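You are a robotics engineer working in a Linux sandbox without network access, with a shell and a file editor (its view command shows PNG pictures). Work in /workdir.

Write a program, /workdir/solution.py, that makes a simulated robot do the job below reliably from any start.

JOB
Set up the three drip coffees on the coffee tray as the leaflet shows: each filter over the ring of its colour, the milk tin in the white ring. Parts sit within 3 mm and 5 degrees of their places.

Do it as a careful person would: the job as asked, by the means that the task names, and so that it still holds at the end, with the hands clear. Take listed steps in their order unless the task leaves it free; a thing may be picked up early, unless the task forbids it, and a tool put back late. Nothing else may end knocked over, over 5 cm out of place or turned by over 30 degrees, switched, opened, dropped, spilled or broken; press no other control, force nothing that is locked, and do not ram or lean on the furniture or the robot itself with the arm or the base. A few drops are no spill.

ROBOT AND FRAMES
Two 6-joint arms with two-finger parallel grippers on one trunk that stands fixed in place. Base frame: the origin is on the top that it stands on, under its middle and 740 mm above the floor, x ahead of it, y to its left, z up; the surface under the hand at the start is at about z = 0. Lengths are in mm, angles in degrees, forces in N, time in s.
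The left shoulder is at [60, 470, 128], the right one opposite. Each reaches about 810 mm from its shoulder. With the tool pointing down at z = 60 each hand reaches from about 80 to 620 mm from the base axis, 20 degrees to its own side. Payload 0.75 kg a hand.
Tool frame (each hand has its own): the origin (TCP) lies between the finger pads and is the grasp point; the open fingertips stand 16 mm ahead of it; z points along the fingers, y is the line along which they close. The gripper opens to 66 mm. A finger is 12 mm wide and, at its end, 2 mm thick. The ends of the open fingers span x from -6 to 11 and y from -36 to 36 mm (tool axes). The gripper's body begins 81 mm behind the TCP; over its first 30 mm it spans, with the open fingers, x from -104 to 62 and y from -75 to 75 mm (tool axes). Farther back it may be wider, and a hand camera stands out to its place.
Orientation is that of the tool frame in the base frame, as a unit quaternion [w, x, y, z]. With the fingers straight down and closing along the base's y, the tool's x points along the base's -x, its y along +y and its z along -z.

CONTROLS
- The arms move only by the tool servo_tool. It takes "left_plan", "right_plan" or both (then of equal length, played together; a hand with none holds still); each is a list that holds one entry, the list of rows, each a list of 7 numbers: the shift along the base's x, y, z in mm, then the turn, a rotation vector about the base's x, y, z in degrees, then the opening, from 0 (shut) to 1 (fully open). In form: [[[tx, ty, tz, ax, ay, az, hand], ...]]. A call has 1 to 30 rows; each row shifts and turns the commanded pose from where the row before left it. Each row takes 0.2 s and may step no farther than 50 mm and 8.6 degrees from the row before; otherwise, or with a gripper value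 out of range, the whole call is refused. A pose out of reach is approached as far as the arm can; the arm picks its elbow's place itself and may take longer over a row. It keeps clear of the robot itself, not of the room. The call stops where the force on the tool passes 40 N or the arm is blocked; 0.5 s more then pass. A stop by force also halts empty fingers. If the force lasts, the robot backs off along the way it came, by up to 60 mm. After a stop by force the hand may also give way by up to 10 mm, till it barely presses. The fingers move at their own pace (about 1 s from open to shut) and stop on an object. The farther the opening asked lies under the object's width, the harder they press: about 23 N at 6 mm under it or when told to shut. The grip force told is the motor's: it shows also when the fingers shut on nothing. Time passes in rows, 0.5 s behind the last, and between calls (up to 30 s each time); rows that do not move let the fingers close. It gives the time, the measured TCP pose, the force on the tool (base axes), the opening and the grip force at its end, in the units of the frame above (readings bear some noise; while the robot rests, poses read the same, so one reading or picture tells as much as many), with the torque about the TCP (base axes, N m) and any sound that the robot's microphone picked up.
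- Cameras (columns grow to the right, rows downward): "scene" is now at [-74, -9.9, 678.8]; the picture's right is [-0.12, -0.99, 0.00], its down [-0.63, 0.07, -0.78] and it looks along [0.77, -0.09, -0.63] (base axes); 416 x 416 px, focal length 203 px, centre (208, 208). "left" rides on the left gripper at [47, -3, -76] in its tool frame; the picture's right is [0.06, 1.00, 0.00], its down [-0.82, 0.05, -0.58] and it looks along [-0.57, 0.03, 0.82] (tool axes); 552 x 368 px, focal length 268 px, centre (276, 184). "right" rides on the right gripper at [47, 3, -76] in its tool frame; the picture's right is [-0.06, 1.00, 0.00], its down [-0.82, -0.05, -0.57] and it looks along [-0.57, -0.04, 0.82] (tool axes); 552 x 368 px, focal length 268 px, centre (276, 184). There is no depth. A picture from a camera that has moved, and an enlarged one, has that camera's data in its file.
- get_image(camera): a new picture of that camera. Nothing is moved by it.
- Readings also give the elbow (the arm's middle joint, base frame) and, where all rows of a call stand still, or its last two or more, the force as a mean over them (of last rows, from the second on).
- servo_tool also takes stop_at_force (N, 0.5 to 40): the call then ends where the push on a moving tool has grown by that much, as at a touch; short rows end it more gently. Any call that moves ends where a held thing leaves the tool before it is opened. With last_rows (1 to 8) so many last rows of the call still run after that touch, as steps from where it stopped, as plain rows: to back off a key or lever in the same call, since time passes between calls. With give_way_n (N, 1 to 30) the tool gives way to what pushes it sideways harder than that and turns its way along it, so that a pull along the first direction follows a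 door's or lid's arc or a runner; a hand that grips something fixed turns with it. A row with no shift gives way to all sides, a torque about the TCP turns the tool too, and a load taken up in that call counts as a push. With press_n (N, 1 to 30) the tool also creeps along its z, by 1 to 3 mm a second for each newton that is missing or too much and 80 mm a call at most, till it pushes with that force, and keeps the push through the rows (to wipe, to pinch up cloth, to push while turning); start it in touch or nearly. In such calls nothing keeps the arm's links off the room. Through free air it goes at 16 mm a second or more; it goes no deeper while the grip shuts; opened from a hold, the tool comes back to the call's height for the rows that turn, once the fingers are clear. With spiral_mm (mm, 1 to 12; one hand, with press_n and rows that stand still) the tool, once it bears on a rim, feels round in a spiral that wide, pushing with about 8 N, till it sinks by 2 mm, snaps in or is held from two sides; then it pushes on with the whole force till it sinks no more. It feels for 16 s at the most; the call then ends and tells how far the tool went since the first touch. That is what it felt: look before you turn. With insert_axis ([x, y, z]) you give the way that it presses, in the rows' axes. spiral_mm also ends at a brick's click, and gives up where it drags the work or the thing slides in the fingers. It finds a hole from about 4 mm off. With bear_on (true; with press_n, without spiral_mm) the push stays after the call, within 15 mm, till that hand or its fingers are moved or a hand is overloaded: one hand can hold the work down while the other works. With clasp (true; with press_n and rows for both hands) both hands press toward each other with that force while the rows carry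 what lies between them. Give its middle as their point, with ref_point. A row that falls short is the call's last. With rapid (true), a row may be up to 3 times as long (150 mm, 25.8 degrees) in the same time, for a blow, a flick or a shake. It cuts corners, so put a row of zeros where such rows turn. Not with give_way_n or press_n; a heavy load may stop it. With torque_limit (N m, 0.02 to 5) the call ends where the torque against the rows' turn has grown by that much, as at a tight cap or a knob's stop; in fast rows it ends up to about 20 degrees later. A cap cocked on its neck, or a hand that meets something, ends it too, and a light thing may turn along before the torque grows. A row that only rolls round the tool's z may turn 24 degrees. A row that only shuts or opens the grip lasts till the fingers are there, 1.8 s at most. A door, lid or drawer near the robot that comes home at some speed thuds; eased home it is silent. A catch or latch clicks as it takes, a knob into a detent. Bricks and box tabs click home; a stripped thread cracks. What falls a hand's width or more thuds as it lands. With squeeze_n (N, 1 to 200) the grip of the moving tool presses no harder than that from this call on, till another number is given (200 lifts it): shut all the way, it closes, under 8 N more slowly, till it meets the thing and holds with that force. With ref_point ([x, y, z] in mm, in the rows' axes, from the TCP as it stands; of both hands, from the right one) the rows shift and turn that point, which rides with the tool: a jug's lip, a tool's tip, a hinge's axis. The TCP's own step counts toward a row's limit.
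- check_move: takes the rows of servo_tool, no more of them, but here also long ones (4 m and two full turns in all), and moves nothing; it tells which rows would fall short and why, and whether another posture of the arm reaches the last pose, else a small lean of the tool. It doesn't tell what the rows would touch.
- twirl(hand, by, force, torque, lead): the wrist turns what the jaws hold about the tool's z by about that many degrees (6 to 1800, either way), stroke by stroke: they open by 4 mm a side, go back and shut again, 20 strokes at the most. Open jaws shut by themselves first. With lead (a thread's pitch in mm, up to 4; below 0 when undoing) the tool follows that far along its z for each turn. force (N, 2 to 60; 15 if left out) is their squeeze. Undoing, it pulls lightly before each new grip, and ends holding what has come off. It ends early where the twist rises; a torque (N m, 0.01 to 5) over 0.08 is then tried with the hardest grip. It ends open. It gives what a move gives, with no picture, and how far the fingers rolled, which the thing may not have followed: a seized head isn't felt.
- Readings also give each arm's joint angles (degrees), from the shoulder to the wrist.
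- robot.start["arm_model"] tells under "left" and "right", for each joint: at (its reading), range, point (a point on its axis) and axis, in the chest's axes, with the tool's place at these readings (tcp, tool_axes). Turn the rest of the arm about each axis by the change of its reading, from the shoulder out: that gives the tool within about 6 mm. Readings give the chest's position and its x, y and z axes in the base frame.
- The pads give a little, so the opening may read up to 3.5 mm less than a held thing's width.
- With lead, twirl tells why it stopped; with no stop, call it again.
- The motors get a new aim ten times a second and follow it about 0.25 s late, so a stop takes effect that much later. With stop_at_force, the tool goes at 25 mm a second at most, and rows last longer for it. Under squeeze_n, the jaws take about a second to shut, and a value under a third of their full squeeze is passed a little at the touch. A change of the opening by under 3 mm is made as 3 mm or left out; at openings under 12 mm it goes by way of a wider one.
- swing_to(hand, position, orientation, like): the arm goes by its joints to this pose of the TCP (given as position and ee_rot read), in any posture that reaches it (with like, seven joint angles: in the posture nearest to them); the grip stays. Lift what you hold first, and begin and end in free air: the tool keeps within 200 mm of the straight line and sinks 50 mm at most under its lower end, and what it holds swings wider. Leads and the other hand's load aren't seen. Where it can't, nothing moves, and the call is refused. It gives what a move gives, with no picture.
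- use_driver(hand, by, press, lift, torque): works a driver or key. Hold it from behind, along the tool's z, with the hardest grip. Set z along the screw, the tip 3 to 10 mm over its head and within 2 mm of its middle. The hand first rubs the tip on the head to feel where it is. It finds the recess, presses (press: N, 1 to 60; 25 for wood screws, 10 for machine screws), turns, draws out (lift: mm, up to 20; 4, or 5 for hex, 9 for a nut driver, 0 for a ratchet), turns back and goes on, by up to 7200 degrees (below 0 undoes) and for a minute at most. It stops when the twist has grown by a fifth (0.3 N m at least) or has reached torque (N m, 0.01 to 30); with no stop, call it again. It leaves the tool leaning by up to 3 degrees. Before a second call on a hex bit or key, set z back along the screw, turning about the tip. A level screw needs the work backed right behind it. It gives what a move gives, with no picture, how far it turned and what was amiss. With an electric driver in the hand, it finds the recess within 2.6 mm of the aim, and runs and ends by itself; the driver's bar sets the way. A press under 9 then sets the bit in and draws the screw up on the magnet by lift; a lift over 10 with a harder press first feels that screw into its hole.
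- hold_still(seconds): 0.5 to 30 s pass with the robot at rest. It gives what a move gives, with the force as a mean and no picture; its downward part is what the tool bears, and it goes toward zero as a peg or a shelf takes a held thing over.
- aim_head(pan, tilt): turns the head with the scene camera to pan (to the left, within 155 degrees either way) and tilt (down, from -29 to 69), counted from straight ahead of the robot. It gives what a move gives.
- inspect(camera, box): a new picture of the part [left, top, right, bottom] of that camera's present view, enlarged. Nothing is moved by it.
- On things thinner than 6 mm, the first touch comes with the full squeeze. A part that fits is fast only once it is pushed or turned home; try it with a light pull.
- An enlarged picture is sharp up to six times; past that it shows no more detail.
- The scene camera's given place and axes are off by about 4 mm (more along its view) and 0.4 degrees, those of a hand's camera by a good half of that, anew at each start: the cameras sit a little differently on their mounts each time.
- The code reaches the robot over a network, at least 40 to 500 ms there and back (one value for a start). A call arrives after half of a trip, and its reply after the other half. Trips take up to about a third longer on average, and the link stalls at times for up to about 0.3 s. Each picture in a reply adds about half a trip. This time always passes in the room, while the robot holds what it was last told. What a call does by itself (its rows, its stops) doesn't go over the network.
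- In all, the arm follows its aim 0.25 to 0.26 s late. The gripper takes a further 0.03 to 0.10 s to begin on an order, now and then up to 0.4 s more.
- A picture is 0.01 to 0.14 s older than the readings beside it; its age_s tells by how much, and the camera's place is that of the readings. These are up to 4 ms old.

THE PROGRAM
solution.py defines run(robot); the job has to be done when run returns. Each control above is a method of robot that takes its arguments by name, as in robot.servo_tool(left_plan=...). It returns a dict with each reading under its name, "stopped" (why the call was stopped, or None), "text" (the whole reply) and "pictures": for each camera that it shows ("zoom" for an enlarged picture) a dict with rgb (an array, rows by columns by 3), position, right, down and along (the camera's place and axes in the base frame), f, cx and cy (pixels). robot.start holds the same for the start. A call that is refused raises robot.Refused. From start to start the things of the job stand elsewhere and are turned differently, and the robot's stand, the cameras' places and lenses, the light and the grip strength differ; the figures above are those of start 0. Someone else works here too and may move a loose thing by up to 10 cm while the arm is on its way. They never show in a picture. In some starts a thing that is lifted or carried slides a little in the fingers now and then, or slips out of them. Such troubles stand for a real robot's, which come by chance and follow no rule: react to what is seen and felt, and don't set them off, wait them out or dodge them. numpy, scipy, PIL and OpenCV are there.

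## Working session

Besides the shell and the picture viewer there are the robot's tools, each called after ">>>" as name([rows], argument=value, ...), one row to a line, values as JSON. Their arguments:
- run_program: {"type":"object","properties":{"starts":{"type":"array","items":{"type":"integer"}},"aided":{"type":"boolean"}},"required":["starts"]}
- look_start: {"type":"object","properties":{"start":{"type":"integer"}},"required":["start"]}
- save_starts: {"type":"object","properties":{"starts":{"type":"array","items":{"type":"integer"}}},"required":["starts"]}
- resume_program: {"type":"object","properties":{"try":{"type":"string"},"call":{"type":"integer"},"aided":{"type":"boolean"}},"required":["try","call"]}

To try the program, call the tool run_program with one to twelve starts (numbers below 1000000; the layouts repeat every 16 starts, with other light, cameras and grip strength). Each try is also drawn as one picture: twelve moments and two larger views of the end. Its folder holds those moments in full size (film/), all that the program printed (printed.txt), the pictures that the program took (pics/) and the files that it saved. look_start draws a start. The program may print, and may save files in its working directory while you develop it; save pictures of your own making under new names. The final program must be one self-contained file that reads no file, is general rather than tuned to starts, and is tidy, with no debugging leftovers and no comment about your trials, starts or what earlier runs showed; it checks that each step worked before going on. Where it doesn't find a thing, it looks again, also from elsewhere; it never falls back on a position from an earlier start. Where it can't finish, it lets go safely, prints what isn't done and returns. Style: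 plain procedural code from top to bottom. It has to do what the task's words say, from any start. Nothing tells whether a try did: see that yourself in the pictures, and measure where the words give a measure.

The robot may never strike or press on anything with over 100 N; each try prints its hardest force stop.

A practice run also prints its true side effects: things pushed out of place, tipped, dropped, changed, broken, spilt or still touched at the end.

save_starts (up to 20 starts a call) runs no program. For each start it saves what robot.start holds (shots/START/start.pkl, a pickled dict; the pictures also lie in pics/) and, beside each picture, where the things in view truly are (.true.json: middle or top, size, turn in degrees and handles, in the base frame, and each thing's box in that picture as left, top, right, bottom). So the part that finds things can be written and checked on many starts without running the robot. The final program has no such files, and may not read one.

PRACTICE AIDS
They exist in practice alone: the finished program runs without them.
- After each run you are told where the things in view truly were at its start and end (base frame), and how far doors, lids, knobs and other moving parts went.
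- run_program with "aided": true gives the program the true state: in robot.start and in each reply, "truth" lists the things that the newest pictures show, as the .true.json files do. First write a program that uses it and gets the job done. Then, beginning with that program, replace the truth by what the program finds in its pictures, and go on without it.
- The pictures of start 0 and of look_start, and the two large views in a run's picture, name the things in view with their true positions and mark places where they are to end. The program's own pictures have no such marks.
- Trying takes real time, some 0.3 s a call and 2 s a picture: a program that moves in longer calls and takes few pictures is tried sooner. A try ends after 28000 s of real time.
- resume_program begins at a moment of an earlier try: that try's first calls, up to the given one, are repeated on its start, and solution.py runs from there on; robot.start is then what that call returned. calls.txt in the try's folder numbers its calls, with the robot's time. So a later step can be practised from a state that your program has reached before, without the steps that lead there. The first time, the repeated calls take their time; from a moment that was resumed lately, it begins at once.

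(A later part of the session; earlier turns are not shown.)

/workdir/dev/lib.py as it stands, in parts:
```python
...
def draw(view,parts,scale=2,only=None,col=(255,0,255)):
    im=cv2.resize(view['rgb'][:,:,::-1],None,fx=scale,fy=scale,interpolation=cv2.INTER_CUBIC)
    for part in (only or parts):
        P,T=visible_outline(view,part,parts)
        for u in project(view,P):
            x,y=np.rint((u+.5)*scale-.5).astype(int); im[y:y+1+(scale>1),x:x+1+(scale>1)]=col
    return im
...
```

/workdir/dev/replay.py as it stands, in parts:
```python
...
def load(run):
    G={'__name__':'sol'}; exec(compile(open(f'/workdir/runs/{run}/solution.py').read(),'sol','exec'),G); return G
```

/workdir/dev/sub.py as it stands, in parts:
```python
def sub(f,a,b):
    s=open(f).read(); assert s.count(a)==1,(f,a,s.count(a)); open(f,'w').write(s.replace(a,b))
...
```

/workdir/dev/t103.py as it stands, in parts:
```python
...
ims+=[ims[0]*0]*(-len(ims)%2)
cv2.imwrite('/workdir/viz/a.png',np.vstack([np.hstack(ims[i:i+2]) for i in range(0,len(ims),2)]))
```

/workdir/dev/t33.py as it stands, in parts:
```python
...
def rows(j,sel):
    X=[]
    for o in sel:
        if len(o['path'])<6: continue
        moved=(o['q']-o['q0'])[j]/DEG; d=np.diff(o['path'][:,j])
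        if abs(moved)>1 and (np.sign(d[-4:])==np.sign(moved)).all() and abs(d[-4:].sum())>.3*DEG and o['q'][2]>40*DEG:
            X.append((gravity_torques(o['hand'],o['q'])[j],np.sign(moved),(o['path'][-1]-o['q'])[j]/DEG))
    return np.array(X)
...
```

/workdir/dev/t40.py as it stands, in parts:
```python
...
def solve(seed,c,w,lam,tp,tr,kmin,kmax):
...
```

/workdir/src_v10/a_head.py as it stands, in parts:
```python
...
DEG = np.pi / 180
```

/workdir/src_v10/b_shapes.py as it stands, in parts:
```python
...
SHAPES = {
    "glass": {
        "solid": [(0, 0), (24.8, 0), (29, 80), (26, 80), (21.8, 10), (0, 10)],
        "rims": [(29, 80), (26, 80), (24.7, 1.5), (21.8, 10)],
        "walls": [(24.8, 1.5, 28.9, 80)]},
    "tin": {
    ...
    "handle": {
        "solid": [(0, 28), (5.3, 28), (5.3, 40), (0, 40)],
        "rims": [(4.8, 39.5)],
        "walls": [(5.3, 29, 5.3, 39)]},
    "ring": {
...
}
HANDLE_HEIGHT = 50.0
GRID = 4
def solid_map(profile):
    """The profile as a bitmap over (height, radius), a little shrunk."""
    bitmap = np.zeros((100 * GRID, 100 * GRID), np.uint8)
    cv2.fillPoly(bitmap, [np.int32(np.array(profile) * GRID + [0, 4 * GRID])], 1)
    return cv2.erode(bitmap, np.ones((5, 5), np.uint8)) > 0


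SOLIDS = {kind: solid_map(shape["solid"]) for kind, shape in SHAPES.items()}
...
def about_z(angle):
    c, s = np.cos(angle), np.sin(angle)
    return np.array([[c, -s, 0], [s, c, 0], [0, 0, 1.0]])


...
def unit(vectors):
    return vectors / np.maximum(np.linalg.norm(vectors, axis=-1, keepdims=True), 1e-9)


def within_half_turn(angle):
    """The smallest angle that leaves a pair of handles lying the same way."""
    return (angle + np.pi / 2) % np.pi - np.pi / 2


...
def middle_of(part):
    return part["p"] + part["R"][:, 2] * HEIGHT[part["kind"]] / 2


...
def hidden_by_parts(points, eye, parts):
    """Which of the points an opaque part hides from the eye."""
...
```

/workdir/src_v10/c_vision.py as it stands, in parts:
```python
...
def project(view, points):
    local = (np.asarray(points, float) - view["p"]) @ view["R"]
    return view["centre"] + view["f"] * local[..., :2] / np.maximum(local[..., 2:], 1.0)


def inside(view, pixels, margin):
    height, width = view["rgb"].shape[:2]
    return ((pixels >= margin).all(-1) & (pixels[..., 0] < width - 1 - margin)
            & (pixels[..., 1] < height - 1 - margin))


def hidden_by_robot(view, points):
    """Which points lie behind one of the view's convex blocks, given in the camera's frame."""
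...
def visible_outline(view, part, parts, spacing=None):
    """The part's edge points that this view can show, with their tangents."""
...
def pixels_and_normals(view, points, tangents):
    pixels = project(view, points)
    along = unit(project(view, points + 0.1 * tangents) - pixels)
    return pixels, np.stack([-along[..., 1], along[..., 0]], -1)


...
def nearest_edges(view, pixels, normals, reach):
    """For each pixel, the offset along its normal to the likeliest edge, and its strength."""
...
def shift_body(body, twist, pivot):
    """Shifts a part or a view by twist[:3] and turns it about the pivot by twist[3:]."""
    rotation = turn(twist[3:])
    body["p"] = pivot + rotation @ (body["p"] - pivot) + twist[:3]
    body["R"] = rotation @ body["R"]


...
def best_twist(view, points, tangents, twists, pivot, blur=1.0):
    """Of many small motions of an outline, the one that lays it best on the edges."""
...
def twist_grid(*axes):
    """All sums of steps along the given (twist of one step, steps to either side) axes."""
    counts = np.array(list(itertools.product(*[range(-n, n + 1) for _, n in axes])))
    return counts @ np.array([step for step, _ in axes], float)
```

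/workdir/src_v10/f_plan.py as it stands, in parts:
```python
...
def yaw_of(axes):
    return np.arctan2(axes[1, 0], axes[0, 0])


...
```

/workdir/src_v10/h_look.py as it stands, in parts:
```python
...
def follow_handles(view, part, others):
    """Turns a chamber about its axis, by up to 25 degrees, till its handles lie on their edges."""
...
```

```bash
cd /workdir/dev; cat > t105.py <<'E'
from lib import *
def load_all():
    D=[]
    for f in sorted(glob.glob('/tmp/ch_*.pkl')): D+=pickle.load(open(f,'rb'))
    return D
def full(d):
    rgb=cv2.imread(d['file'])[:,:,::-1].copy()
    return dict(d['view'],rgb=rgb,tones=cv2.GaussianBlur(rgb.astype(np.float32),(0,0),0.6))
def votes_of(view,part,parts):
    part=dict(part,handles=False)
    angles = np.arange(0, 180, 2) * DEG
    knob = np.array([[side * out, across, HANDLE_HEIGHT + up] for side in (1, -1)
                     for out in (31, 35, 39) for across, up in ((0, 5), (4, 2), (-4, 2), (0, -2))])
    points = np.vstack([knob @ (part["R"] @ about_z(angle)).T + part["p"] for angle in angles])
    pixels = project(view, points)
    seen = (inside(view, pixels, 1) & ~hidden_by_parts(points, view["p"], [part] + parts) & ~hidden_by_robot(view, points))
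    if seen.mean()<0.05: return None
    column, row = np.rint(pixels[seen]).astype(int).T
    tones = view["tones"][row, column]
    light = np.percentile(tones.max(1), 70)
    black = np.exp(-(np.ptp(tones, axis=1) / (0.12 * light)) ** 2 - (tones.max(1) / (0.6 * light)) ** 2)
    b=np.zeros(len(points)); b[seen]=black
    return b.reshape(len(angles),-1).sum(1), seen.reshape(len(angles),-1).sum(1)
if __name__=='__main__':
    D=load_all(); rows=[]
    for d in D:
        v=full(d); r=votes_of(v,d['part'],d['others'])
        if r is None: print('none',d['run'],d['n']); continue
        b,s=r; votes=b-0.15*s; votes=sum(np.roll(votes,k) for k in range(-3,4)); k=votes.argmax(); ang=(2*k+90)%180-90
        rows.append((d['run'],d['n'],d['role'],d['placed'],d['part']['colour'],ang,votes[k],votes[0],s.mean()/24,s[0],b[0]/max(1,s[0]),d['part']['share']))
    pickle.dump(rows,open('/tmp/rows.pkl','wb'))
    for role,placed in (('watched',False),('held',False),('watched',True)):
        R=[r for r in rows if r[2]==role and r[3]==placed]; a=np.array([r[5:] for r in R],float)
        print(role,placed,len(R),'|ang| pct',np.percentile(abs(a[:,0]),[50,90,99]),'votes0',np.percentile(a[:,2],[0,1,5,50]),'seen',np.percentile(a[:,3],[0,5,50]),'s0',np.percentile(a[:,4],[0,5,50]),'black0',np.percentile(a[:,5],[0,1,5,50]))
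        for r in R:
            if abs(r[5])>14 or r[0]=='038_start186' and r[4]=='gold': print('   ',r[0],r[1],r[4],'ang %d peak %.0f at0 %.0f seen %.2f s0 %d black0 %.2f share %.2f'%r[5:])
E
OMP_NUM_THREADS=1 python t105.py | cut -c1-220 | head -120
```

```text
watched False 249 |ang| pct [ 2.    4.   59.04] votes0 [-15.61   8.93  30.59  42.7 ] seen [0.64 0.64 0.68] s0 [12. 12. 15.] black0 [0.01 0.23 0.49 0.69]
    025_start132 275 teal ang 60 peak 39 at0 38 seen 0.71 s0 18 black0 0.60 share 0.97
    025_start138 306 gold ang 76 peak 39 at0 38 seen 0.72 s0 14 black0 0.70 share 0.96
    026_start140 265 red ang -16 peak 41 at0 4 seen 0.64 s0 14 black0 0.11 share 0.22
    026_start142 42 red ang 46 peak 52 at0 52 seen 0.85 s0 19 black0 0.58 share 0.87
    026_start145 30 red ang -50 peak 35 at0 7 seen 0.84 s0 19 black0 0.22 share 0.19
    038_start186 341 gold ang -66 peak 28 at0 -16 seen 0.72 s0 16 black0 0.01 share 0.86
    038_start190 44 red ang 44 peak 49 at0 48 seen 0.85 s0 19 black0 0.54 share 0.90
    038_start196 280 teal ang 58 peak 41 at0 34 seen 0.71 s0 18 black0 0.49 share 0.96
held False 624 |ang| pct [ 2.    4.   15.54] votes0 [-12.62   6.93  32.46  46.18] seen [0.39 0.41 0.44] s0 [ 6. 12. 12.] black0 [0.   0.19 0.59 0.85]
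    028_start152 302 gold ang -16 peak 41 at0 2 seen 0.43 s0 12 black0 0.09 share 0.82
    028_start152 305 gold ang -16 peak 44 at0 3 seen 0.43 s0 12 black0 0.12 share 0.71
    028_start152 311 gold ang -16 peak 42 at0 4 seen 0.43 s0 12 black0 0.11 share 0.72
    038_start186 349 gold ang -60 peak 35 at0 -13 seen 0.43 s0 12 black0 0.00 share 0.83
    038_start186 352 gold ang -60 peak 48 at0 -9 seen 0.43 s0 12 black0 0.02 share 0.81
    038_start186 358 gold ang -60 peak 48 at0 -12 seen 0.43 s0 12 black0 0.00 share 0.83
    038_start187 362 red ang 32 peak 45 at0 -1 seen 0.42 s0 6 black0 0.15 share 0.79
watched True 195 |ang| pct [ 2.    2.   14.12] votes0 [-14.75   5.3   22.18  41.09] seen [0.63 0.64 0.68] s0 [12. 12. 15.] black0 [0.   0.2  0.37 0.66]
    028_start152 314 gold ang -16 peak 38 at0 -3 seen 0.67 s0 13 black0 0.04 share 0.74
    038_start186 361 gold ang -58 peak 40 at0 -15 seen 0.72 s0 14 black0 0.00 share 0.84
```

```bash
cd /workdir/dev; cat > t106.py <<'E'
from t105 import *
D={(d['run'],d['n']):d for d in load_all()}; ims=[]
for a in sys.argv[1:]:
    run,n=a.split(':'); d=D[run,int(n)]; view=full(d); ch=d['part']
    im=draw(view,d['others']+[ch],2,only=[ch]); u,v=(2*project(view,middle_of(ch)[None])[0]).astype(int)
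    im=cv2.copyMakeBorder(im,260,260,260,260,0)[v+30:v+450,u:u+520].copy()
    cv2.putText(im,a,(4,410),0,.6,(0,255,255),1); ims.append(im)
ims+=[ims[0]*0]*(-len(ims)%3)
cv2.imwrite('/workdir/viz/a.png',np.vstack([np.hstack(ims[i:i+3]) for i in range(0,len(ims),3)]))
E
python t106.py 028_start152:302 028_start152:311 028_start152:314 038_start187:362 025_start132:275 026_start142:42; grep -n -A28 "MOVE.*chamber:gold" ../runs/028_start152/notes.txt | tail -50 | cut -c1-200
```

```text
118:292 MOVE t545 chamber:gold [ 394. -178.    8.] -> gold right lean 32 take -60 put 17 cost 7
119-294    look f0.76 d[ 0.4  0.  -0.1] [-0.1 -0.1  0.1] chamber 0.89 [ 0.2  0.1 -0.1] [ 0.  0. -0.]
120-299    ease 4 [-0.  -0.1 -0.4] tilt 0.2
121-302    look f0.57 d[ 0.1 -0.  -0.2] [ 0. -0. -0.] held 0.82 [-0.  -0.2 -0.3] [ -7.7  -0.1 -12.7] w56.2
122-305    look f0.54 d[-0.  -0.1  0.1] [-0. -0.  0.] held 0.71 [ 0.2  0.4 -0.3] [-0.3  0.2  0.1] w56.2 plate 0.69 [0.1 0.1 0.5] [0. 0. 0.]
123-310    ease 5 [-0.5 -0.2  0. ] tilt 0.3
124-311    look f0.60 d[0. 0. 0.] [0. 0. 0.] held 0.72 [ 0.  -0.  -0.1] [ 0.3 -0.   0.4] w56.2 plate 0.81 [ 0.2 -0.1  0.2] [-0. -0. -0.]
125-311    ease 0 [-0.5 -0.2 -0.2] tilt 0.5
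126-314    look f0.70 d[ 0.1 -0.  -0. ] [-0. -0. -0.] chamber 0.74 [ 0.1  0.4 -0.6] [0.2 0.2 0.2]
127-314 REDO off [-0.4 -0.3] dz -0.6 tilt 0.3 yaw -15.3 is turned
128:314 MOVE t579 chamber:gold [426.  33. 105.] -> gold left lean 19 take -8 put 7 cost 1
129-319    look f0.84 d[-0.   0.  -0.1] [-0.  0. -0.] chamber 0.94 [ 0.1  0.7 -0.1] [-0.   0.1 -0.1]
130-324    ease 4 [-0.4  0.1 -0. ] tilt 0.3
131-327    look f0.80 d[0.1 0.  0. ] [ 0.  0. -0.] held 0.92 [-1.1  0.2  0.5] [-0.2 -0.2 -0.4] w56.2
132-329    look f0.76 d[-0. -0. -0.] [-0.  0.  0.] held 0.91 [ 0.  0. -0.] [ 0.2 -0.   0.6] w56.2 plate 0.73 [-0.4  0.4  0.2] [-0. -0. -0.]
133-333    ease 4 [-0.1 -0.6  0.4] tilt 0.4
134-334    look f0.80 d[-0.  -0.1 -0.1] [-0.  0.  0.] held 0.91 [0. 0. 0.] [-0.1  0.  -0.1] w56.2 plate 0.94 [ 0.  -0.1 -0. ] [-0.  0. -0.]
135-334    ease 0 [-0.2 -0.6  0.4] tilt 0.4
136-337    look f0.85 d[ 0.1 -0.3  0. ] [-0. -0.  0.] chamber 0.90 [-0.1  0.1 -0.3] [0.  0.1 0.8]
137-337    ok off [-0.3 -0.4] dz -0.3 tilt 0.1 yaw 0.8 
138-337 MOVE t617 chamber:red [394. 140.   8.] -> red left lean 40 take 60 put -20 cost 11
139-339    look f0.77 d[-0.6  0.8 -0.6] [0.3 0.  0.2] chamber 0.81 [-0.5  0.1  0.3] [-0.   0.1 -0.1]
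140-344    ease 4 [ 0.1 -0.4 -0.1] tilt 0.2
141-347    look f0.75 d[-0.3 -0.2 -0.2] [-0.   0.1 -0.1] held 0.91 [-0.1  0.4 -0.3] [ 0.1 -0.1  0.1] w55.4
142-351    look f0.81 d[0.3 0.2 0.4] [-0.  -0.1  0.1] held 0.82 [-0.1  0.   0. ] [-0.1 -0.1 -0.2] w55.4 plate 0.89 [0.1 0.  0.1] [-0.  0.  0.]
143-354    ease 3 [-0.2  0.3  1.1] tilt 0.5
144-355    look f0.80 d[ 0.   0.1 -0.2] [-0. -0. -0.] held 0.80 [ 0.1 -0.  -0. ] [0.2 0.1 0.2] w55.4 plate 0.86 [-0.  -0.1  0. ] [-0.  0. -0.]
145-355    ease 0 [-0.2  0.4  0.8] tilt 0.6
146-358    look f0.84 d[0.5 0.3 0.2] [ 0.1 -0.1  0.1] chamber 0.84 [-0.1  0.9  0. ] [0.1 0.4 0.1]
147-358    ok off [0.1 1.1] dz 0.0 tilt 0.4 yaw 1.0 
148-358 MOVE t654 disc: [ 533. -164.    8.] -> teal right lean 32 take 0 put 0 cost 9
149-363    look f0.80 d[-0.2 -0.1 -0. ] [ 0.   0.1 -0. ] disc 0.91 [ 0.1 -0.2 -0.1] [-0.1 -0.  -0. ]
150-369    ease 5 [ 0.2 -0.1 -1. ] tilt 0.2
151-372    look f0.65 d[-0.   0.1  0.2] [0. 0. 0.] held 0.88 [-2.6  0.3  0.8] [-0.5 -0.7  0.3] w12.0
152-375    look f0.71 d[-0.3  0.3  0. ] [0. 0. 0.] held 0.78 [-0.  -0.1 -0. ] [ 0.3 -0.1 -0.1] w12.0 chamber 0.83 [-0.  -0.2 -0. ] [0. 0. 0.]
153-387    ease 12 [-0.1  0.3  0.2] tilt 0.5
154-388    look f0.68 d[ 0.1 -0.  -0.2] [-0.1 -0.1 -0. ] held 0.81 [ 0.6  0.1 -1.5] [-0.3  0.1  0.1] w12.0 chamber 0.67 [-0.6 -0.1  0.1] [0.1 0.1 0.1]
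155-389    ease 1 [-0.1 -0.4 -2.2] tilt 0.6
156-392    look f0.78 d[-0.  -0.1  0.2] [ 0.  0. -0.] disc 0.81 [0.8 0.9 0.7] [0.3 0.7 0. ]
```

View /workdir/viz/a.png

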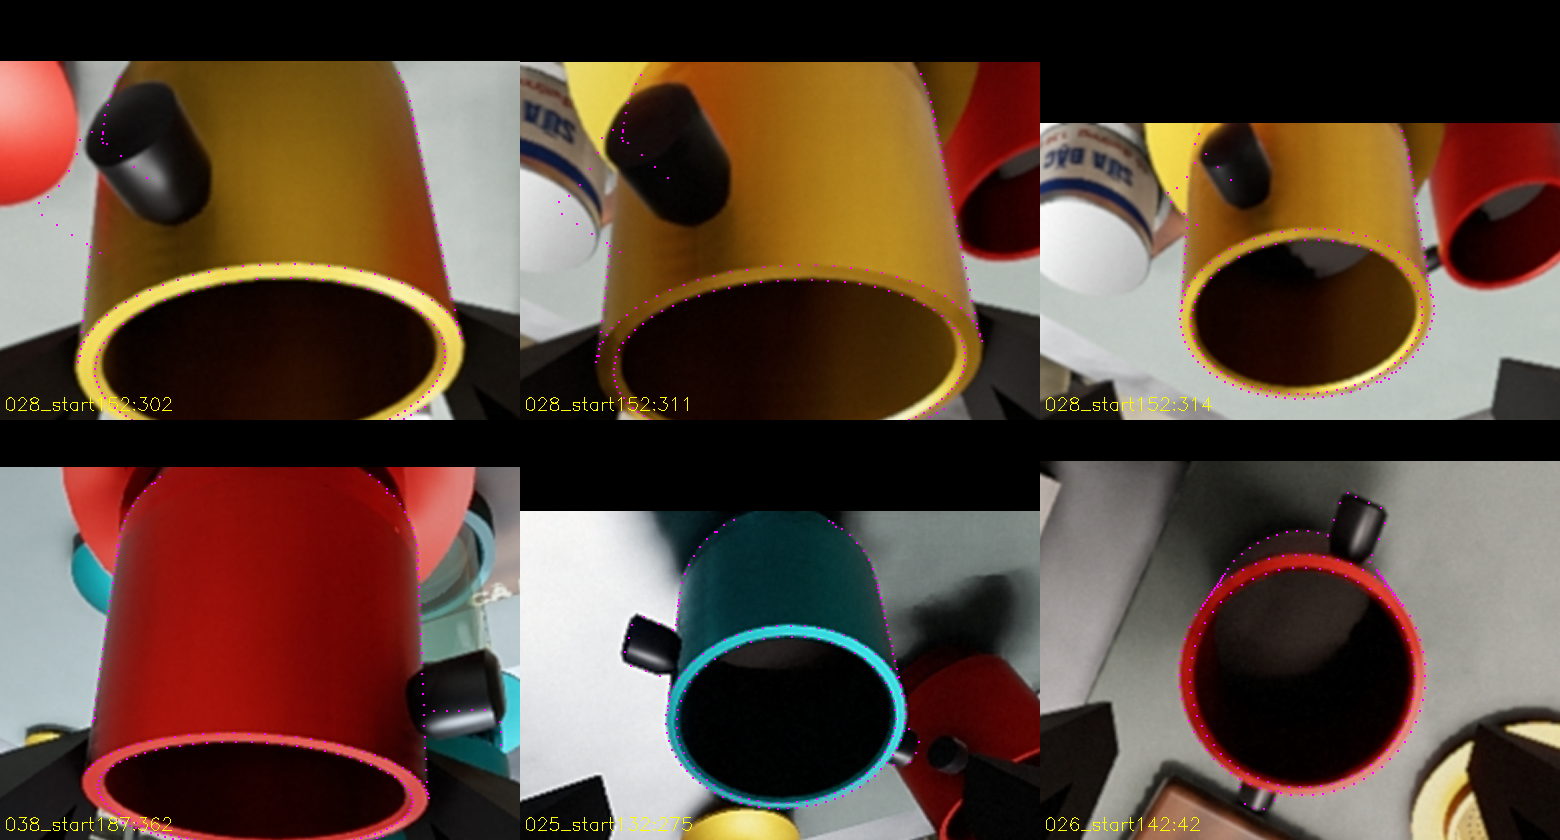

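```bash
cd /workdir/dev; cat > t107.py <<'E'
from t105 import *
def snap(view,part,others):
    score=0
    for degrees,count in ((1.0,6),(0.4,5)):
        points,tangents=visible_outline(view,part,others,1.0)
        own=np.linalg.norm(((points-part['p'])@part['R'])[:,:2],axis=1)>30
        if own.sum()<15: return 0,int(own.sum())
        twists=twist_grid((np.r_[0,0,0,degrees*DEG*part['R'][:,2]],count))
        twist,score=best_twist(view,points[own],tangents[own],twists,part['p'],1.2)
        shift_body(part,twist,part['p'])
    return score,int(own.sum())
def rel(a,b): return within_half_turn(yaw_of(a['R'].T@b['R']))/DEG
out=[]
for d in load_all():
    if d['part']['share']<0.4: continue
    v=full(d); part=dict(d['part'],handles=True)
    if d['role']=='watched': follow_handles(v,part,d['others'])
    b,s=votes_of(v,part,d['others']); votes=b-0.15*s; votes=sum(np.roll(votes,k) for k in range(-3,4))
    peaks=np.flatnonzero((votes>=np.roll(votes,1))&(votes>np.roll(votes,-1))); c=[]
    for k in peaks[np.argsort(-votes[peaks])[:4]]:
        g=dict(part,R=part['R']@about_z(2*k*DEG)); sc,n=snap(v,g,d['others']); c.append((rel(part,g),votes[k],sc,n,b[k]/max(s[k],1),s[k]))
    out.append((d['run'],d['n'],d['role'],np.array(c)))
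pickle.dump(out,open('/tmp/cands.pkl','wb'))
E
time OMP_NUM_THREADS=1 python t107.py; cat > t108.py <<'E'
import pickle,numpy as np
np.set_printoptions(precision=2,suppress=True,linewidth=200)
O=pickle.load(open('/tmp/cands.pkl','rb')); T=[];F=[]
for run,n,role,c in O:
    ok=abs(c[:,0])<6
    if not ok.any(): print('no cand at 0',run,n,role,c[:2].round(2).tolist()); continue
    t=c[ok][np.argmax(c[ok][:,1])]; T.append(t); F+= [np.r_[f,t[1],t[2]] for f in c[abs(c[:,0])>=6]]
    for f in c[abs(c[:,0])>=6]:
        if f[1]/50+f[2]>t[1]/50+t[2]-0.35: print('close',run,n,role,t,f)
T=np.array(T);F=np.array(F)
print('true',np.percentile(T,[0,1,5,50,95,99,100],0)); print('false',np.percentile(F[:,:6],[50,95,99,100],0))
E
python t108.py
```

```text
close 025_start138 306 watched [ 0.   39.01  0.28 36.    0.69 14.  ] [82.8  39.3   0.06 55.    0.44 22.  ]
close 025_start138 314 held [ 0.   44.67  0.23 29.    0.83 12.  ] [-81.6   37.8    0.15  29.     0.61  12.  ]
no cand at 0 026_start141 56 held [[10.2, 53.15, 0.16, 29.0, 0.9, 12.0], [-37.4, -1.8, 0.05, 24.0, 0.0, 0.0]]
no cand at 0 026_start141 60 held [[7.6, 42.82, 0.26, 28.0, 0.62, 12.0], [-26.0, -1.78, 0.11, 24.0, 0.0, 0.0]]
close 026_start142 42 watched [ 0.   50.98  0.36 50.    0.61 19.  ] [50.   52.9   0.01 50.    0.56 19.  ]
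no cand at 0 028_start137 341 held [[-13.0, 63.02, 0.24, 28.0, 0.97, 12.0], [-52.0, -0.11, 0.11, 17.0, 0.3, 1.0]]
no cand at 0 028_start137 345 held [[-11.4, 51.63, 0.18, 29.0, 0.78, 12.0], [-59.0, -1.28, 0.03, 23.0, 0.0, 0.0]]
no cand at 0 028_start137 351 held [[-16.0, 50.26, 0.15, 29.0, 0.75, 12.0], [-54.4, -1.42, 0.07, 23.0, 0.0, 0.0]]
no cand at 0 028_start152 302 held [[-15.4, 41.07, 0.19, 28.0, 0.86, 12.0], [55.0, -1.16, 0.07, 22.0, 0.0, 0.0]]
no cand at 0 028_start152 305 held [[-16.0, 44.12, 0.2, 29.0, 0.86, 12.0], [-65.0, 1.6, 0.13, 29.0, 0.1, 12.0]]
no cand at 0 028_start152 311 held [[-15.4, 42.32, 0.25, 28.0, 0.85, 12.0], [-70.0, -0.89, 0.15, 28.0, 0.08, 12.0]]
no cand at 0 028_start156 279 held [[6.2, 47.54, 0.23, 29.0, 0.62, 12.0], [-32.6, -3.55, 0.07, 25.0, 0.01, 3.0]]
no cand at 0 028_start157 54 held [[8.4, 53.7, 0.18, 29.0, 0.9, 12.0], [-22.4, -4.29, 0.09, 24.0, 0.0, 3.0]]
no cand at 0 032_start105 505 held [[-13.4, 63.47, 0.19, 29.0, 0.98, 12.0], [-66.0, 0.21, 0.18, 22.0, 0.0, 0.0]]
no cand at 0 032_start105 509 held [[-15.0, 51.37, 0.13, 29.0, 0.77, 12.0], [-54.4, -0.25, 0.1, 21.0, 0.0, 0.0]]
no cand at 0 032_start105 512 held [[-18.6, 51.22, 0.16, 29.0, 0.76, 12.0], [-68.0, -0.4, 0.0, 13.0, 0.0, 0.0]]
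no cand at 0 038_start186 40 held [[-10.0, 47.09, 0.28, 29.0, 0.67, 12.0], [-51.0, -2.08, 0.02, 24.0, 0.0, 0.0]]
no cand at 0 038_start186 341 watched [[-67.6, 28.41, 0.22, 39.0, 0.52, 15.0], [-81.4, 8.47, 0.09, 43.0, 0.14, 18.0]]
no cand at 0 038_start186 349 held [[-58.0, 34.94, 0.18, 28.0, 0.62, 12.0], [44.0, 0.55, 0.13, 20.0, 0.22, 6.0]]
close 038_start186 352 held [ 0.2  -8.28  0.19 28.    0.02 12.  ] [-63.    47.84   0.25  33.     0.91  12.  ]
close 038_start186 352 held [ 0.2  -8.28  0.19 28.    0.02 12.  ] [56.    0.89  0.   13.    0.    0.  ]
close 038_start186 352 held [ 0.2  -8.28  0.19 28.    0.02 12.  ] [ 9.4  -8.18  0.17 34.    0.04 13.  ]
close 038_start186 358 held [ -0.8  -12.12   0.19  28.     0.    12.  ] [-61.4   47.99   0.22  31.     0.9   12.  ]
close 038_start186 358 held [ -0.8  -12.12   0.19  28.     0.    12.  ] [70.  0.  0. 13.  0.  0.]
close 038_start186 358 held [ -0.8  -12.12   0.19  28.     0.    12.  ] [21.8  -6.9   0.03 33.    0.09 12.  ]
no cand at 0 038_start186 361 watched [[-61.0, 39.84, 0.3, 39.0, 0.6, 15.0], [25.0, -9.44, 0.08, 45.0, 0.06, 18.0]]
close 038_start187 362 held [-1.   -0.38  0.32 24.    0.    3.  ] [26.   44.54  0.31 29.    0.71 12.  ]
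no cand at 0 038_start188 326 held [[8.0, 48.98, 0.18, 29.0, 0.81, 12.0], [-35.2, -0.05, 0.06, 22.0, 0.0, 0.0]]
close 038_start190 44 watched [ 0.   48.37  0.38 50.    0.56 19.  ] [52.   49.04  0.02 49.    0.53 19.  ]
close 038_start190 385 held [ 3.   37.38  0.19 28.    0.6  12.  ] [-11.2   22.82   0.18  29.     0.67  12.  ]
close 038_start196 280 watched [ 0.   33.88  0.43 49.    0.46 18.  ] [60.4  40.79  0.03 50.    0.51 19.  ]
true [[ -5.6  -12.12   0.1   23.     0.     3.  ]
 [ -1.    22.71   0.13  28.     0.38  12.  ]
 [ -0.6   33.52   0.18  28.     0.52  12.  ]
 [  0.    45.93   0.36  37.     0.76  13.  ]
 [  0.4   62.49   0.57  49.     0.95  19.  ]
 [  1.8   66.64   0.61  51.     0.97  19.  ]
 [  4.    76.03   0.66  54.     0.98  19.  ]]
false [[25.1  -5.12  0.08 30.    0.05 12.  ]
 [85.51 14.66  0.22 56.    0.32 22.  ]
 [88.8  33.43  0.28 58.    0.49 24.  ]
 [90.   55.27  0.41 59.    0.91 24.  ]]
real	1m27.629s
user	1m20.911s
sys	0m5.935s
```

```bash
cd /workdir/dev; cat > t109.py <<'E'
from t105 import *
D={(d['run'],d['n']):d for d in load_all()}; ims=[]
for a in sys.argv[1:]:
    run,n,ang=a.split(':'); d=D[run,int(n)]; view=full(d); ch=dict(d['part']); ch['R']=ch['R']@about_z(float(ang)*DEG)
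    S=4; im=cv2.resize(np.uint8(255*(view['rgb'][:,:,::-1]/255)**0.6),None,fx=S,fy=S,interpolation=cv2.INTER_CUBIC)
    P,T=visible_outline(view,ch,d['others'],0.5)
    for u in project(view,P):
        x,y=np.rint((u+.5)*S-.5).astype(int); im[y:y+2,x:x+2]=(255,0,255)
    hubs=ch['p']+HANDLE_HEIGHT*ch['R'][:,2]+np.outer([34,-34],ch['R'][:,0]); hub=hubs[np.argmin(np.linalg.norm(hubs-view['p'],axis=1))]
    u,v=(S*project(view,hub[None])[0]).astype(int)
    im=cv2.copyMakeBorder(im,260,260,260,260,0)[v+50:v+470,u:u+520].copy()
    cv2.putText(im,a+' d%.0f'%np.linalg.norm(hub-view['p']),(4,410),0,.6,(0,255,255),1); ims.append(im)
ims+=[ims[0]*0]*(-len(ims)%3)
cv2.imwrite('/workdir/viz/a.png',np.vstack([np.hstack(ims[i:i+3]) for i in range(0,len(ims),3)]))
E
python t109.py 028_start152:302:-15.4 028_start137:345:-11.4 026_start141:56:10 038_start187:362:26 038_start188:326:8 025_start138:314:0
```

```text
(no output)
```

View /workdir/viz/a.png

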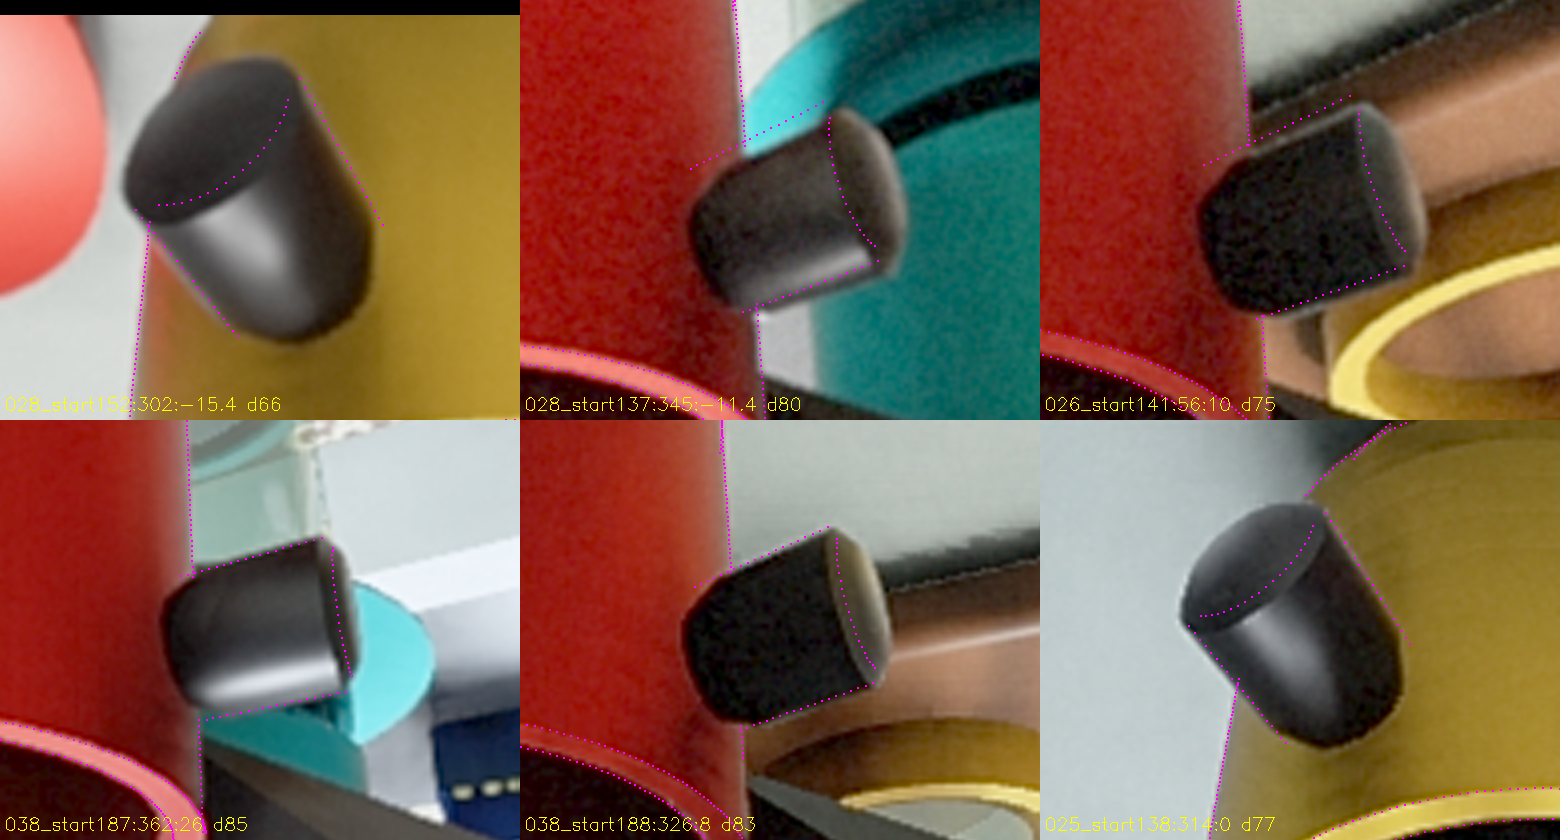

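```bash
cd /workdir; sed -n 120,195p src/b_shapes.py; grep -n "handle" src/f_plan.py src/g_motion.py src/d_arm.py
```

```text
        pieces += [("handle", hub, part["R"] @ about_y(side * np.pi / 2)) for side in (1, -1)]
    return pieces


def skin_of_part(part):
    """Points all over a part, in its own frame."""
    around = np.linspace(0, 2 * np.pi, 16, endpoint=False)
    points = []
    for kind, origin, axes in pieces_of(dict(part, p=np.zeros(3), R=np.eye(3))):
        profile = np.array(SHAPES[kind]["solid"], float)
        for r, z in np.vstack([profile, (profile[1:] + profile[:-1]) / 2]):
            circle = np.c_[r * np.cos(around), r * np.sin(around), np.full(16, z)]
            points.append(circle @ axes.T + origin)
    return np.vstack(points)


def skin_in_place(part):
    return skin_of_part(part) @ part["R"].T + part["p"]


def outline(part, eye, spacing):
    """Points and tangents of all the edges of a part, as seen from the eye."""
    points, tangents = [], []
    for start, end in part.get("lines", []):
        count = max(2, int(np.linalg.norm(end - start) / spacing))
        line = start + np.outer((np.arange(count) + 0.5) / count, end - start)
        points.append(line @ part["R"].T + part["p"])
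        tangents.append(np.tile(part["R"] @ unit(end - start), (count, 1)))
    for kind, origin, axes in pieces_of(part):
        ex, ey, ez = (eye - origin) @ axes
        own_points, own_tangents = [], []
        for r, z in SHAPES[kind]["rims"] + (SHAPES[kind].get("under", []) if ez < 0 else []):
            a = np.linspace(0, 2 * np.pi, max(8, int(2 * np.pi * r / spacing)), endpoint=False)
            own_points.append(np.c_[r * np.cos(a), r * np.sin(a), np.full(len(a), z)])
            own_tangents.append(np.c_[-np.sin(a), np.cos(a), np.zeros(len(a))])
        for r0, z0, r1, z1 in SHAPES[kind]["walls"]:
            cosine = (r0 + (r1 - r0) / (z1 - z0) * (ez - z0)) / max(np.hypot(ex, ey), 1e-6)
            if abs(cosine) > 0.9:
                continue
            count = max(2, int((z1 - z0) / spacing))
            for side in (1, -1):
                a = np.arctan2(ey, ex) + side * np.arccos(cosine)
                foot = np.array([r0 * np.cos(a), r0 * np.sin(a), z0])
                wall = np.array([r1 * np.cos(a), r1 * np.sin(a), z1]) - foot
                own_points.append(foot + np.outer((np.arange(count) + 0.5) / count, wall))
                own_tangents.append(np.tile(unit(wall), (count, 1)))
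        points.append(np.vstack(own_points) @ axes.T + origin)
        tangents.append(np.vstack(own_tangents) @ axes.T)
    return np.vstack(points), np.vstack(tangents)


def hidden_by_parts(points, eye, parts):
    """Which of the points an opaque part hides from the eye."""
    hidden = np.zeros(len(points), bool)
    rays = unit(eye - points)
    for part in parts:
        if part["kind"] == "glass":
            continue
        for kind, origin, axes in pieces_of(part):
            size = np.hypot(RADIUS[kind], HEIGHT[kind] / 2)
            to_middle = origin + axes[:, 2] * HEIGHT[kind] / 2 - points
            along = np.sum(to_middle * rays, 1)
            half = np.sqrt(np.maximum(size ** 2 - np.sum(to_middle ** 2, 1) + along ** 2, 0))
            near = np.flatnonzero((half > 0) & (along + half > 1) & ~hidden)
            if not len(near):
                continue
            first = np.maximum(along - half, 0.5)[near, None]
            steps = first + np.linspace(0, 1, 90) * ((along + half)[near, None] - first)
            local = (((points[near] - origin) @ axes)[:, None]
                     + steps[..., None] * (rays[near] @ axes)[:, None])
            column = np.minimum(np.hypot(local[..., 0], local[..., 1]), 99) * GRID
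            row = np.clip(local[..., 2] + 4, 0, 99) * GRID
            hidden[near] = SOLIDS[kind][row.astype(int), column.astype(int)].any(1)
    return hidden


src/f_plan.py:405:    return dict(goal, seat=seat, ring=ring, handles=True)
src/f_plan.py:481:                handles=not is_fallen(part))
```

```bash
cd /workdir/dev; cat > t110.py <<'E'
# fit the handle's profile: least squares on hand-picked good looks (yaw + small shift free per look)
from t105 import *
from scipy.optimize import minimize
O={(r,n):c for r,n,role,c in pickle.load(open('/tmp/cands.pkl','rb'))}
D=[d for d in load_all() if d['part']['share']>0.8 and (d['run'],d['n']) in O]
rng=np.random.default_rng(0); rng.shuffle(D); D=D[:160]
for d in D:
    d['v']=full(d); c=O[d['run'],d['n']]; p=dict(d['part'],handles=True)
    if d['role']=='watched': follow_handles(d['v'],p,d['others'])
    k=np.argmax(c[:,1]/50+c[:,2]); p['R']=p['R']@about_z(c[k,0]*DEG); d['p']=p
def setshape(x):
    global HANDLE_HEIGHT
    r1,z1,r2,z2,ra,rb,h=x; HANDLE_HEIGHT=h
    import lib; lib.HANDLE_HEIGHT=h
    SHAPES['handle'].update(rims=[(r1,z1),(r2,z2)],walls=[(ra,z2+1,rb,z1-1)],solid=[(0,28),(r2,28),(r1,z1),(0,z1)]); SOLIDS['handle']=solid_map(SHAPES['handle']['solid'])
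def pts(d):
    p=d['p']; P,T=visible_outline(d['v'],p,d['others'],0.7); L=(P-p['p'])@p['R']
    own=(abs(L[:,0])>26)&(np.hypot(L[:,1],L[:,2]-HANDLE_HEIGHT)<6.5)&(np.hypot(L[:,0],L[:,1])>28.6)
    return P[own],T[own],L[own]
x=np.array([5.2,40,5.0,29.2,5.3,5.3,50.])
for it in range(7):
    setshape(x); A=[];B=[];W=[]; reach=[4,3,3,2,2,1.5,1.5][it]; sh=[]
    for d in D:
        P,T,L=pts(d); p=d['p']; v=d['v']
        if len(P)<15: continue
        pix,nor=pixels_and_normals(v,P,T); miss,st=nearest_edges(v,pix,nor,reach); sh.append((st*(abs(miss)<1)).mean())
        sl=lambda dP:((project(v,P+0.01*dP)-pix)*nor).sum(1)/0.01
        side=np.sign(L[:,0]); axial=np.outer(side,p['R'][:,0]); rad=unit(np.c_[0*side,L[:,1],L[:,2]-HANDLE_HEIGHT])@p['R'].T
        wall=abs(T@p['R'][:,0])>0.9; end=~wall&(abs(L[:,0])>35); base=~wall&~end; t=np.clip((abs(L[:,0])-x[3]-1)/(x[1]-x[3]-2),0,1)
        J=np.c_[sl(rad)*end,sl(axial)*end,sl(rad)*base,sl(axial)*base,sl(rad)*wall*(1-t),sl(rad)*wall*t,sl(np.tile(p['R'][:,2],(len(P),1)))]
        jy=sl(np.cross(p['R'][:,2],P-p['p'])*DEG); w=st/(1+(miss/(0.5*reach))**2)**2
        dy=(w*jy)@miss/((w*jy)@jy+0.05); p['R']=p['R']@about_z(dy*DEG); m=miss-jy*dy
        J=J-np.outer(jy,(w*jy)@J/((w*jy)@jy+0.05)); A.append(J);B.append(m);W.append(w)
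    A,B,W=np.vstack(A),np.hstack(B),np.hstack(W); dx=np.linalg.solve(A.T@(A*W[:,None])+np.eye(7),A.T@(W*B)); x=x+dx; print(it,x,'share %.2f'%np.mean(sh))
E
sed -i 's/^from t105 import \*/exec(open("lib.py").read()); exec(open("t105.py").read().split("if __name__")[0].replace("from lib import *",""))/' t110.py; sed -i 's/    import lib; lib.HANDLE_HEIGHT=h//' t110.py; time OMP_NUM_THREADS=1 python t110.py
```

```text
0 [ 5.03 39.78  4.84 29.09  5.28  5.35 50.04] share 0.44
1 [ 4.92 39.68  4.73 29.03  5.26  5.36 50.11] share 0.56
2 [ 4.85 39.63  4.63 28.97  5.24  5.36 50.17] share 0.61
3 [ 4.79 39.61  4.57 28.93  5.24  5.35 50.19] share 0.67
4 [ 4.74 39.6   4.51 28.88  5.23  5.35 50.21] share 0.69
5 [ 4.69 39.6   4.47 28.84  5.23  5.35 50.21] share 0.70
6 [ 4.66 39.6   4.43 28.8   5.23  5.35 50.21] share 0.70
real	0m12.885s
user	0m11.818s
sys	0m1.051s
```

```bash
cd /workdir/dev; cat sub.py; cat > e4.py <<'E'
from sub import *
sub('b_shapes','''        "solid": [(0, 28), (5.3, 28), (5.3, 40), (0, 40)],
        "rims": [(4.8, 39.5)],
        "walls": [(5.3, 29, 5.3, 39)]},''','''        "solid": [(0, 28), (5, 28), (5, 39.7), (0, 39.7)],
        "rims": [(4.8, 39.7), (4.6, 28.9)],
        "walls": [(5.3, 30, 5.3, 39)]},''')
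sub('b_shapes','HANDLE_HEIGHT = 50.0','HANDLE_HEIGHT = 50.2')
E
python e4.py; sed -i 's/>30$/>28.7/; s/((1.0,6),(0.4,5))/((1.0,8),(0.4,5))/' t107.py; grep -n "28.7" t107.py; time OMP_NUM_THREADS=1 python t107.py; sed -i 's/f\[1\]\/50+f\[2\]>t\[1\]\/50+t\[2\]-0.35/f[1]\/100+f[2]>t[1]\/100+t[2]-0.25/' t108.py; python t108.py
```

```text
def sub(f,a,b):
    s=open(f).read(); assert s.count(a)==1,(f,a,s.count(a)); open(f,'w').write(s.replace(a,b))
def between(f,start,end,b):
    s=open(f).read(); i=s.index(start); j=s.index(end,i) if end else len(s); open(f,'w').write(s[:i]+b+s[j:])
6:        own=np.linalg.norm(((points-part['p'])@part['R'])[:,:2],axis=1)>28.7
close 025_start138 306 watched [ 0.   39.01  0.28 38.    0.69 14.  ] [82.2  39.3   0.06 57.    0.44 22.  ]
close 025_start138 314 held [ 0.   44.67  0.22 31.    0.83 12.  ] [-81.6   37.8    0.15  31.     0.61  12.  ]
no cand at 0 026_start137 399 held [[-8.0, 48.14, 0.26, 31.0, 0.62, 12.0], [-41.6, -3.22, 0.1, 27.0, 0.02, 2.0]]
no cand at 0 026_start141 60 held [[6.6, 42.82, 0.23, 31.0, 0.62, 12.0], [-24.0, -1.78, 0.22, 18.0, 0.0, 0.0]]
no cand at 0 028_start137 341 held [[-13.0, 63.02, 0.24, 30.0, 0.97, 12.0], [-51.6, -0.11, 0.14, 17.0, 0.3, 1.0]]
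no cand at 0 028_start137 345 held [[-12.8, 51.63, 0.18, 30.0, 0.78, 12.0], [-58.6, -1.28, 0.03, 25.0, 0.0, 0.0]]
no cand at 0 028_start137 351 held [[-17.6, 50.26, 0.15, 31.0, 0.75, 12.0], [-54.2, -1.42, 0.09, 25.0, 0.0, 0.0]]
no cand at 0 028_start152 302 held [[-15.4, 41.07, 0.19, 30.0, 0.86, 12.0], [55.0, -1.16, 0.07, 24.0, 0.0, 0.0]]
no cand at 0 028_start152 305 held [[-16.0, 44.12, 0.2, 31.0, 0.86, 12.0], [-64.4, 1.6, 0.17, 31.0, 0.1, 12.0]]
no cand at 0 028_start152 311 held [[-15.4, 42.32, 0.24, 30.0, 0.85, 12.0], [-70.0, -0.89, 0.15, 30.0, 0.08, 12.0]]
no cand at 0 028_start157 54 held [[8.4, 53.7, 0.18, 31.0, 0.9, 12.0], [-23.2, -4.29, 0.11, 18.0, 0.0, 3.0]]
no cand at 0 028_start157 333 held [[8.0, 40.98, 0.2, 34.0, 0.78, 12.0], [55.2, -0.3, 0.02, 15.0, 0.0, 0.0]]
no cand at 0 032_start105 505 held [[-13.4, 63.47, 0.19, 31.0, 0.98, 12.0], [-66.0, 0.21, 0.18, 23.0, 0.0, 0.0]]
no cand at 0 032_start105 509 held [[-15.0, 51.37, 0.12, 31.0, 0.77, 12.0], [-54.0, -0.25, 0.0, 14.0, 0.0, 0.0]]
no cand at 0 032_start105 512 held [[-18.4, 51.22, 0.2, 31.0, 0.76, 12.0], [-71.6, -0.4, 0.01, 15.0, 0.0, 0.0]]
no cand at 0 038_start186 40 held [[-10.0, 47.09, 0.27, 31.0, 0.67, 12.0], [-45.6, -2.08, 0.05, 25.0, 0.0, 0.0]]
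no cand at 0 038_start186 341 watched [[-67.6, 28.41, 0.22, 41.0, 0.52, 15.0], [-82.0, 8.47, 0.08, 46.0, 0.14, 18.0]]
no cand at 0 038_start186 349 held [[-58.0, 34.94, 0.18, 30.0, 0.62, 12.0], [44.0, 0.55, 0.15, 21.0, 0.22, 6.0]]
close 038_start186 352 held [ 1.2  -8.18  0.23 32.    0.04 13.  ] [-62.6   47.84   0.24  35.     0.91  12.  ]
close 038_start186 352 held [ 1.2  -8.18  0.23 32.    0.04 13.  ] [56.    0.89  0.   14.    0.    0.  ]
close 038_start186 358 held [ -0.8  -12.12   0.18  30.     0.    12.  ] [-61.4   47.99   0.22  33.     0.9   12.  ]
close 038_start186 358 held [ -0.8  -12.12   0.18  30.     0.    12.  ] [57.  0.  0. 14.  0.  0.]
close 038_start186 358 held [ -0.8  -12.12   0.18  30.     0.    12.  ] [21.8  -6.9   0.03 35.    0.09 12.  ]
no cand at 0 038_start186 361 watched [[-61.0, 39.84, 0.29, 41.0, 0.6, 15.0], [25.0, -9.44, 0.08, 47.0, 0.06, 18.0]]
close 038_start187 362 held [-1.   -0.38  0.32 25.    0.    3.  ] [25.8  44.54  0.33 31.    0.71 12.  ]
no cand at 0 038_start190 381 held [[7.0, 41.2, 0.18, 30.0, 0.62, 12.0], [-56.4, -2.67, 0.03, 28.0, 0.03, 2.0]]
close 038_start190 385 held [ 3.   37.38  0.18 30.    0.6  12.  ] [-11.2   22.82   0.17  31.     0.67  12.  ]
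true [[ -5.2  -12.12   0.1   24.     0.     3.  ]
 [ -1.2   22.71   0.13  30.     0.38  12.  ]
 [ -0.6   33.52   0.18  30.     0.52  12.  ]
 [  0.    45.95   0.35  39.     0.76  13.  ]
 [  0.4   62.49   0.56  51.     0.95  19.  ]
 [  1.8   66.64   0.6   53.     0.97  19.  ]
 [  4.    76.03   0.64  56.     0.98  19.  ]]
false [[22.9  -5.11  0.09 32.    0.05 12.  ]
 [85.6  14.66  0.23 59.    0.32 22.  ]
 [89.   33.44  0.29 60.    0.49 24.  ]
 [90.   55.27  0.4  62.    0.91 24.  ]]Traceback (most recent call last):
  File "/workdir/dev/e4.py", line 2, in <module>
    sub('b_shapes','''        "solid": [(0, 28), (5.3, 28), (5.3, 40), (0, 40)],
    ~~~^^^^^^^^^^^^^^^^^^^^^^^^^^^^^^^^^^^^^^^^^^^^^^^^^^^^^^^^^^^^^^^^^^^^^^^^^
            "rims": [(4.8, 39.5)],
            ^^^^^^^^^^^^^^^^^^^^^^
            "walls": [(5.3, 29, 5.3, 39)]},''','''        "solid": [(0, 28), (5, 28), (5, 39.7), (0, 39.7)],
            ^^^^^^^^^^^^^^^^^^^^^^^^^^^^^^^^^^^^^^^^^^^^^^^^^^^^^^^^^^^^^^^^^^^^^^^^^^^^^^^^^^^^^^^^^^^^^^^^
            "rims": [(4.8, 39.7), (4.6, 28.9)],
            ^^^^^^^^^^^^^^^^^^^^^^^^^^^^^^^^^^^
            "walls": [(5.3, 30, 5.3, 39)]},''')
            ^^^^^^^^^^^^^^^^^^^^^^^^^^^^^^^^^^^
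  File "/workdir/dev/sub.py", line 2, in sub
    s=open(f).read(); assert s.count(a)==1,(f,a,s.count(a)); open(f,'w').write(s.replace(a,b))
      ~~~~^^^
FileNotFoundError: [Errno 2] No such file or directory: 'b_shapes'

real	1m30.934s
user	1m22.952s
sys	0m6.494s
```

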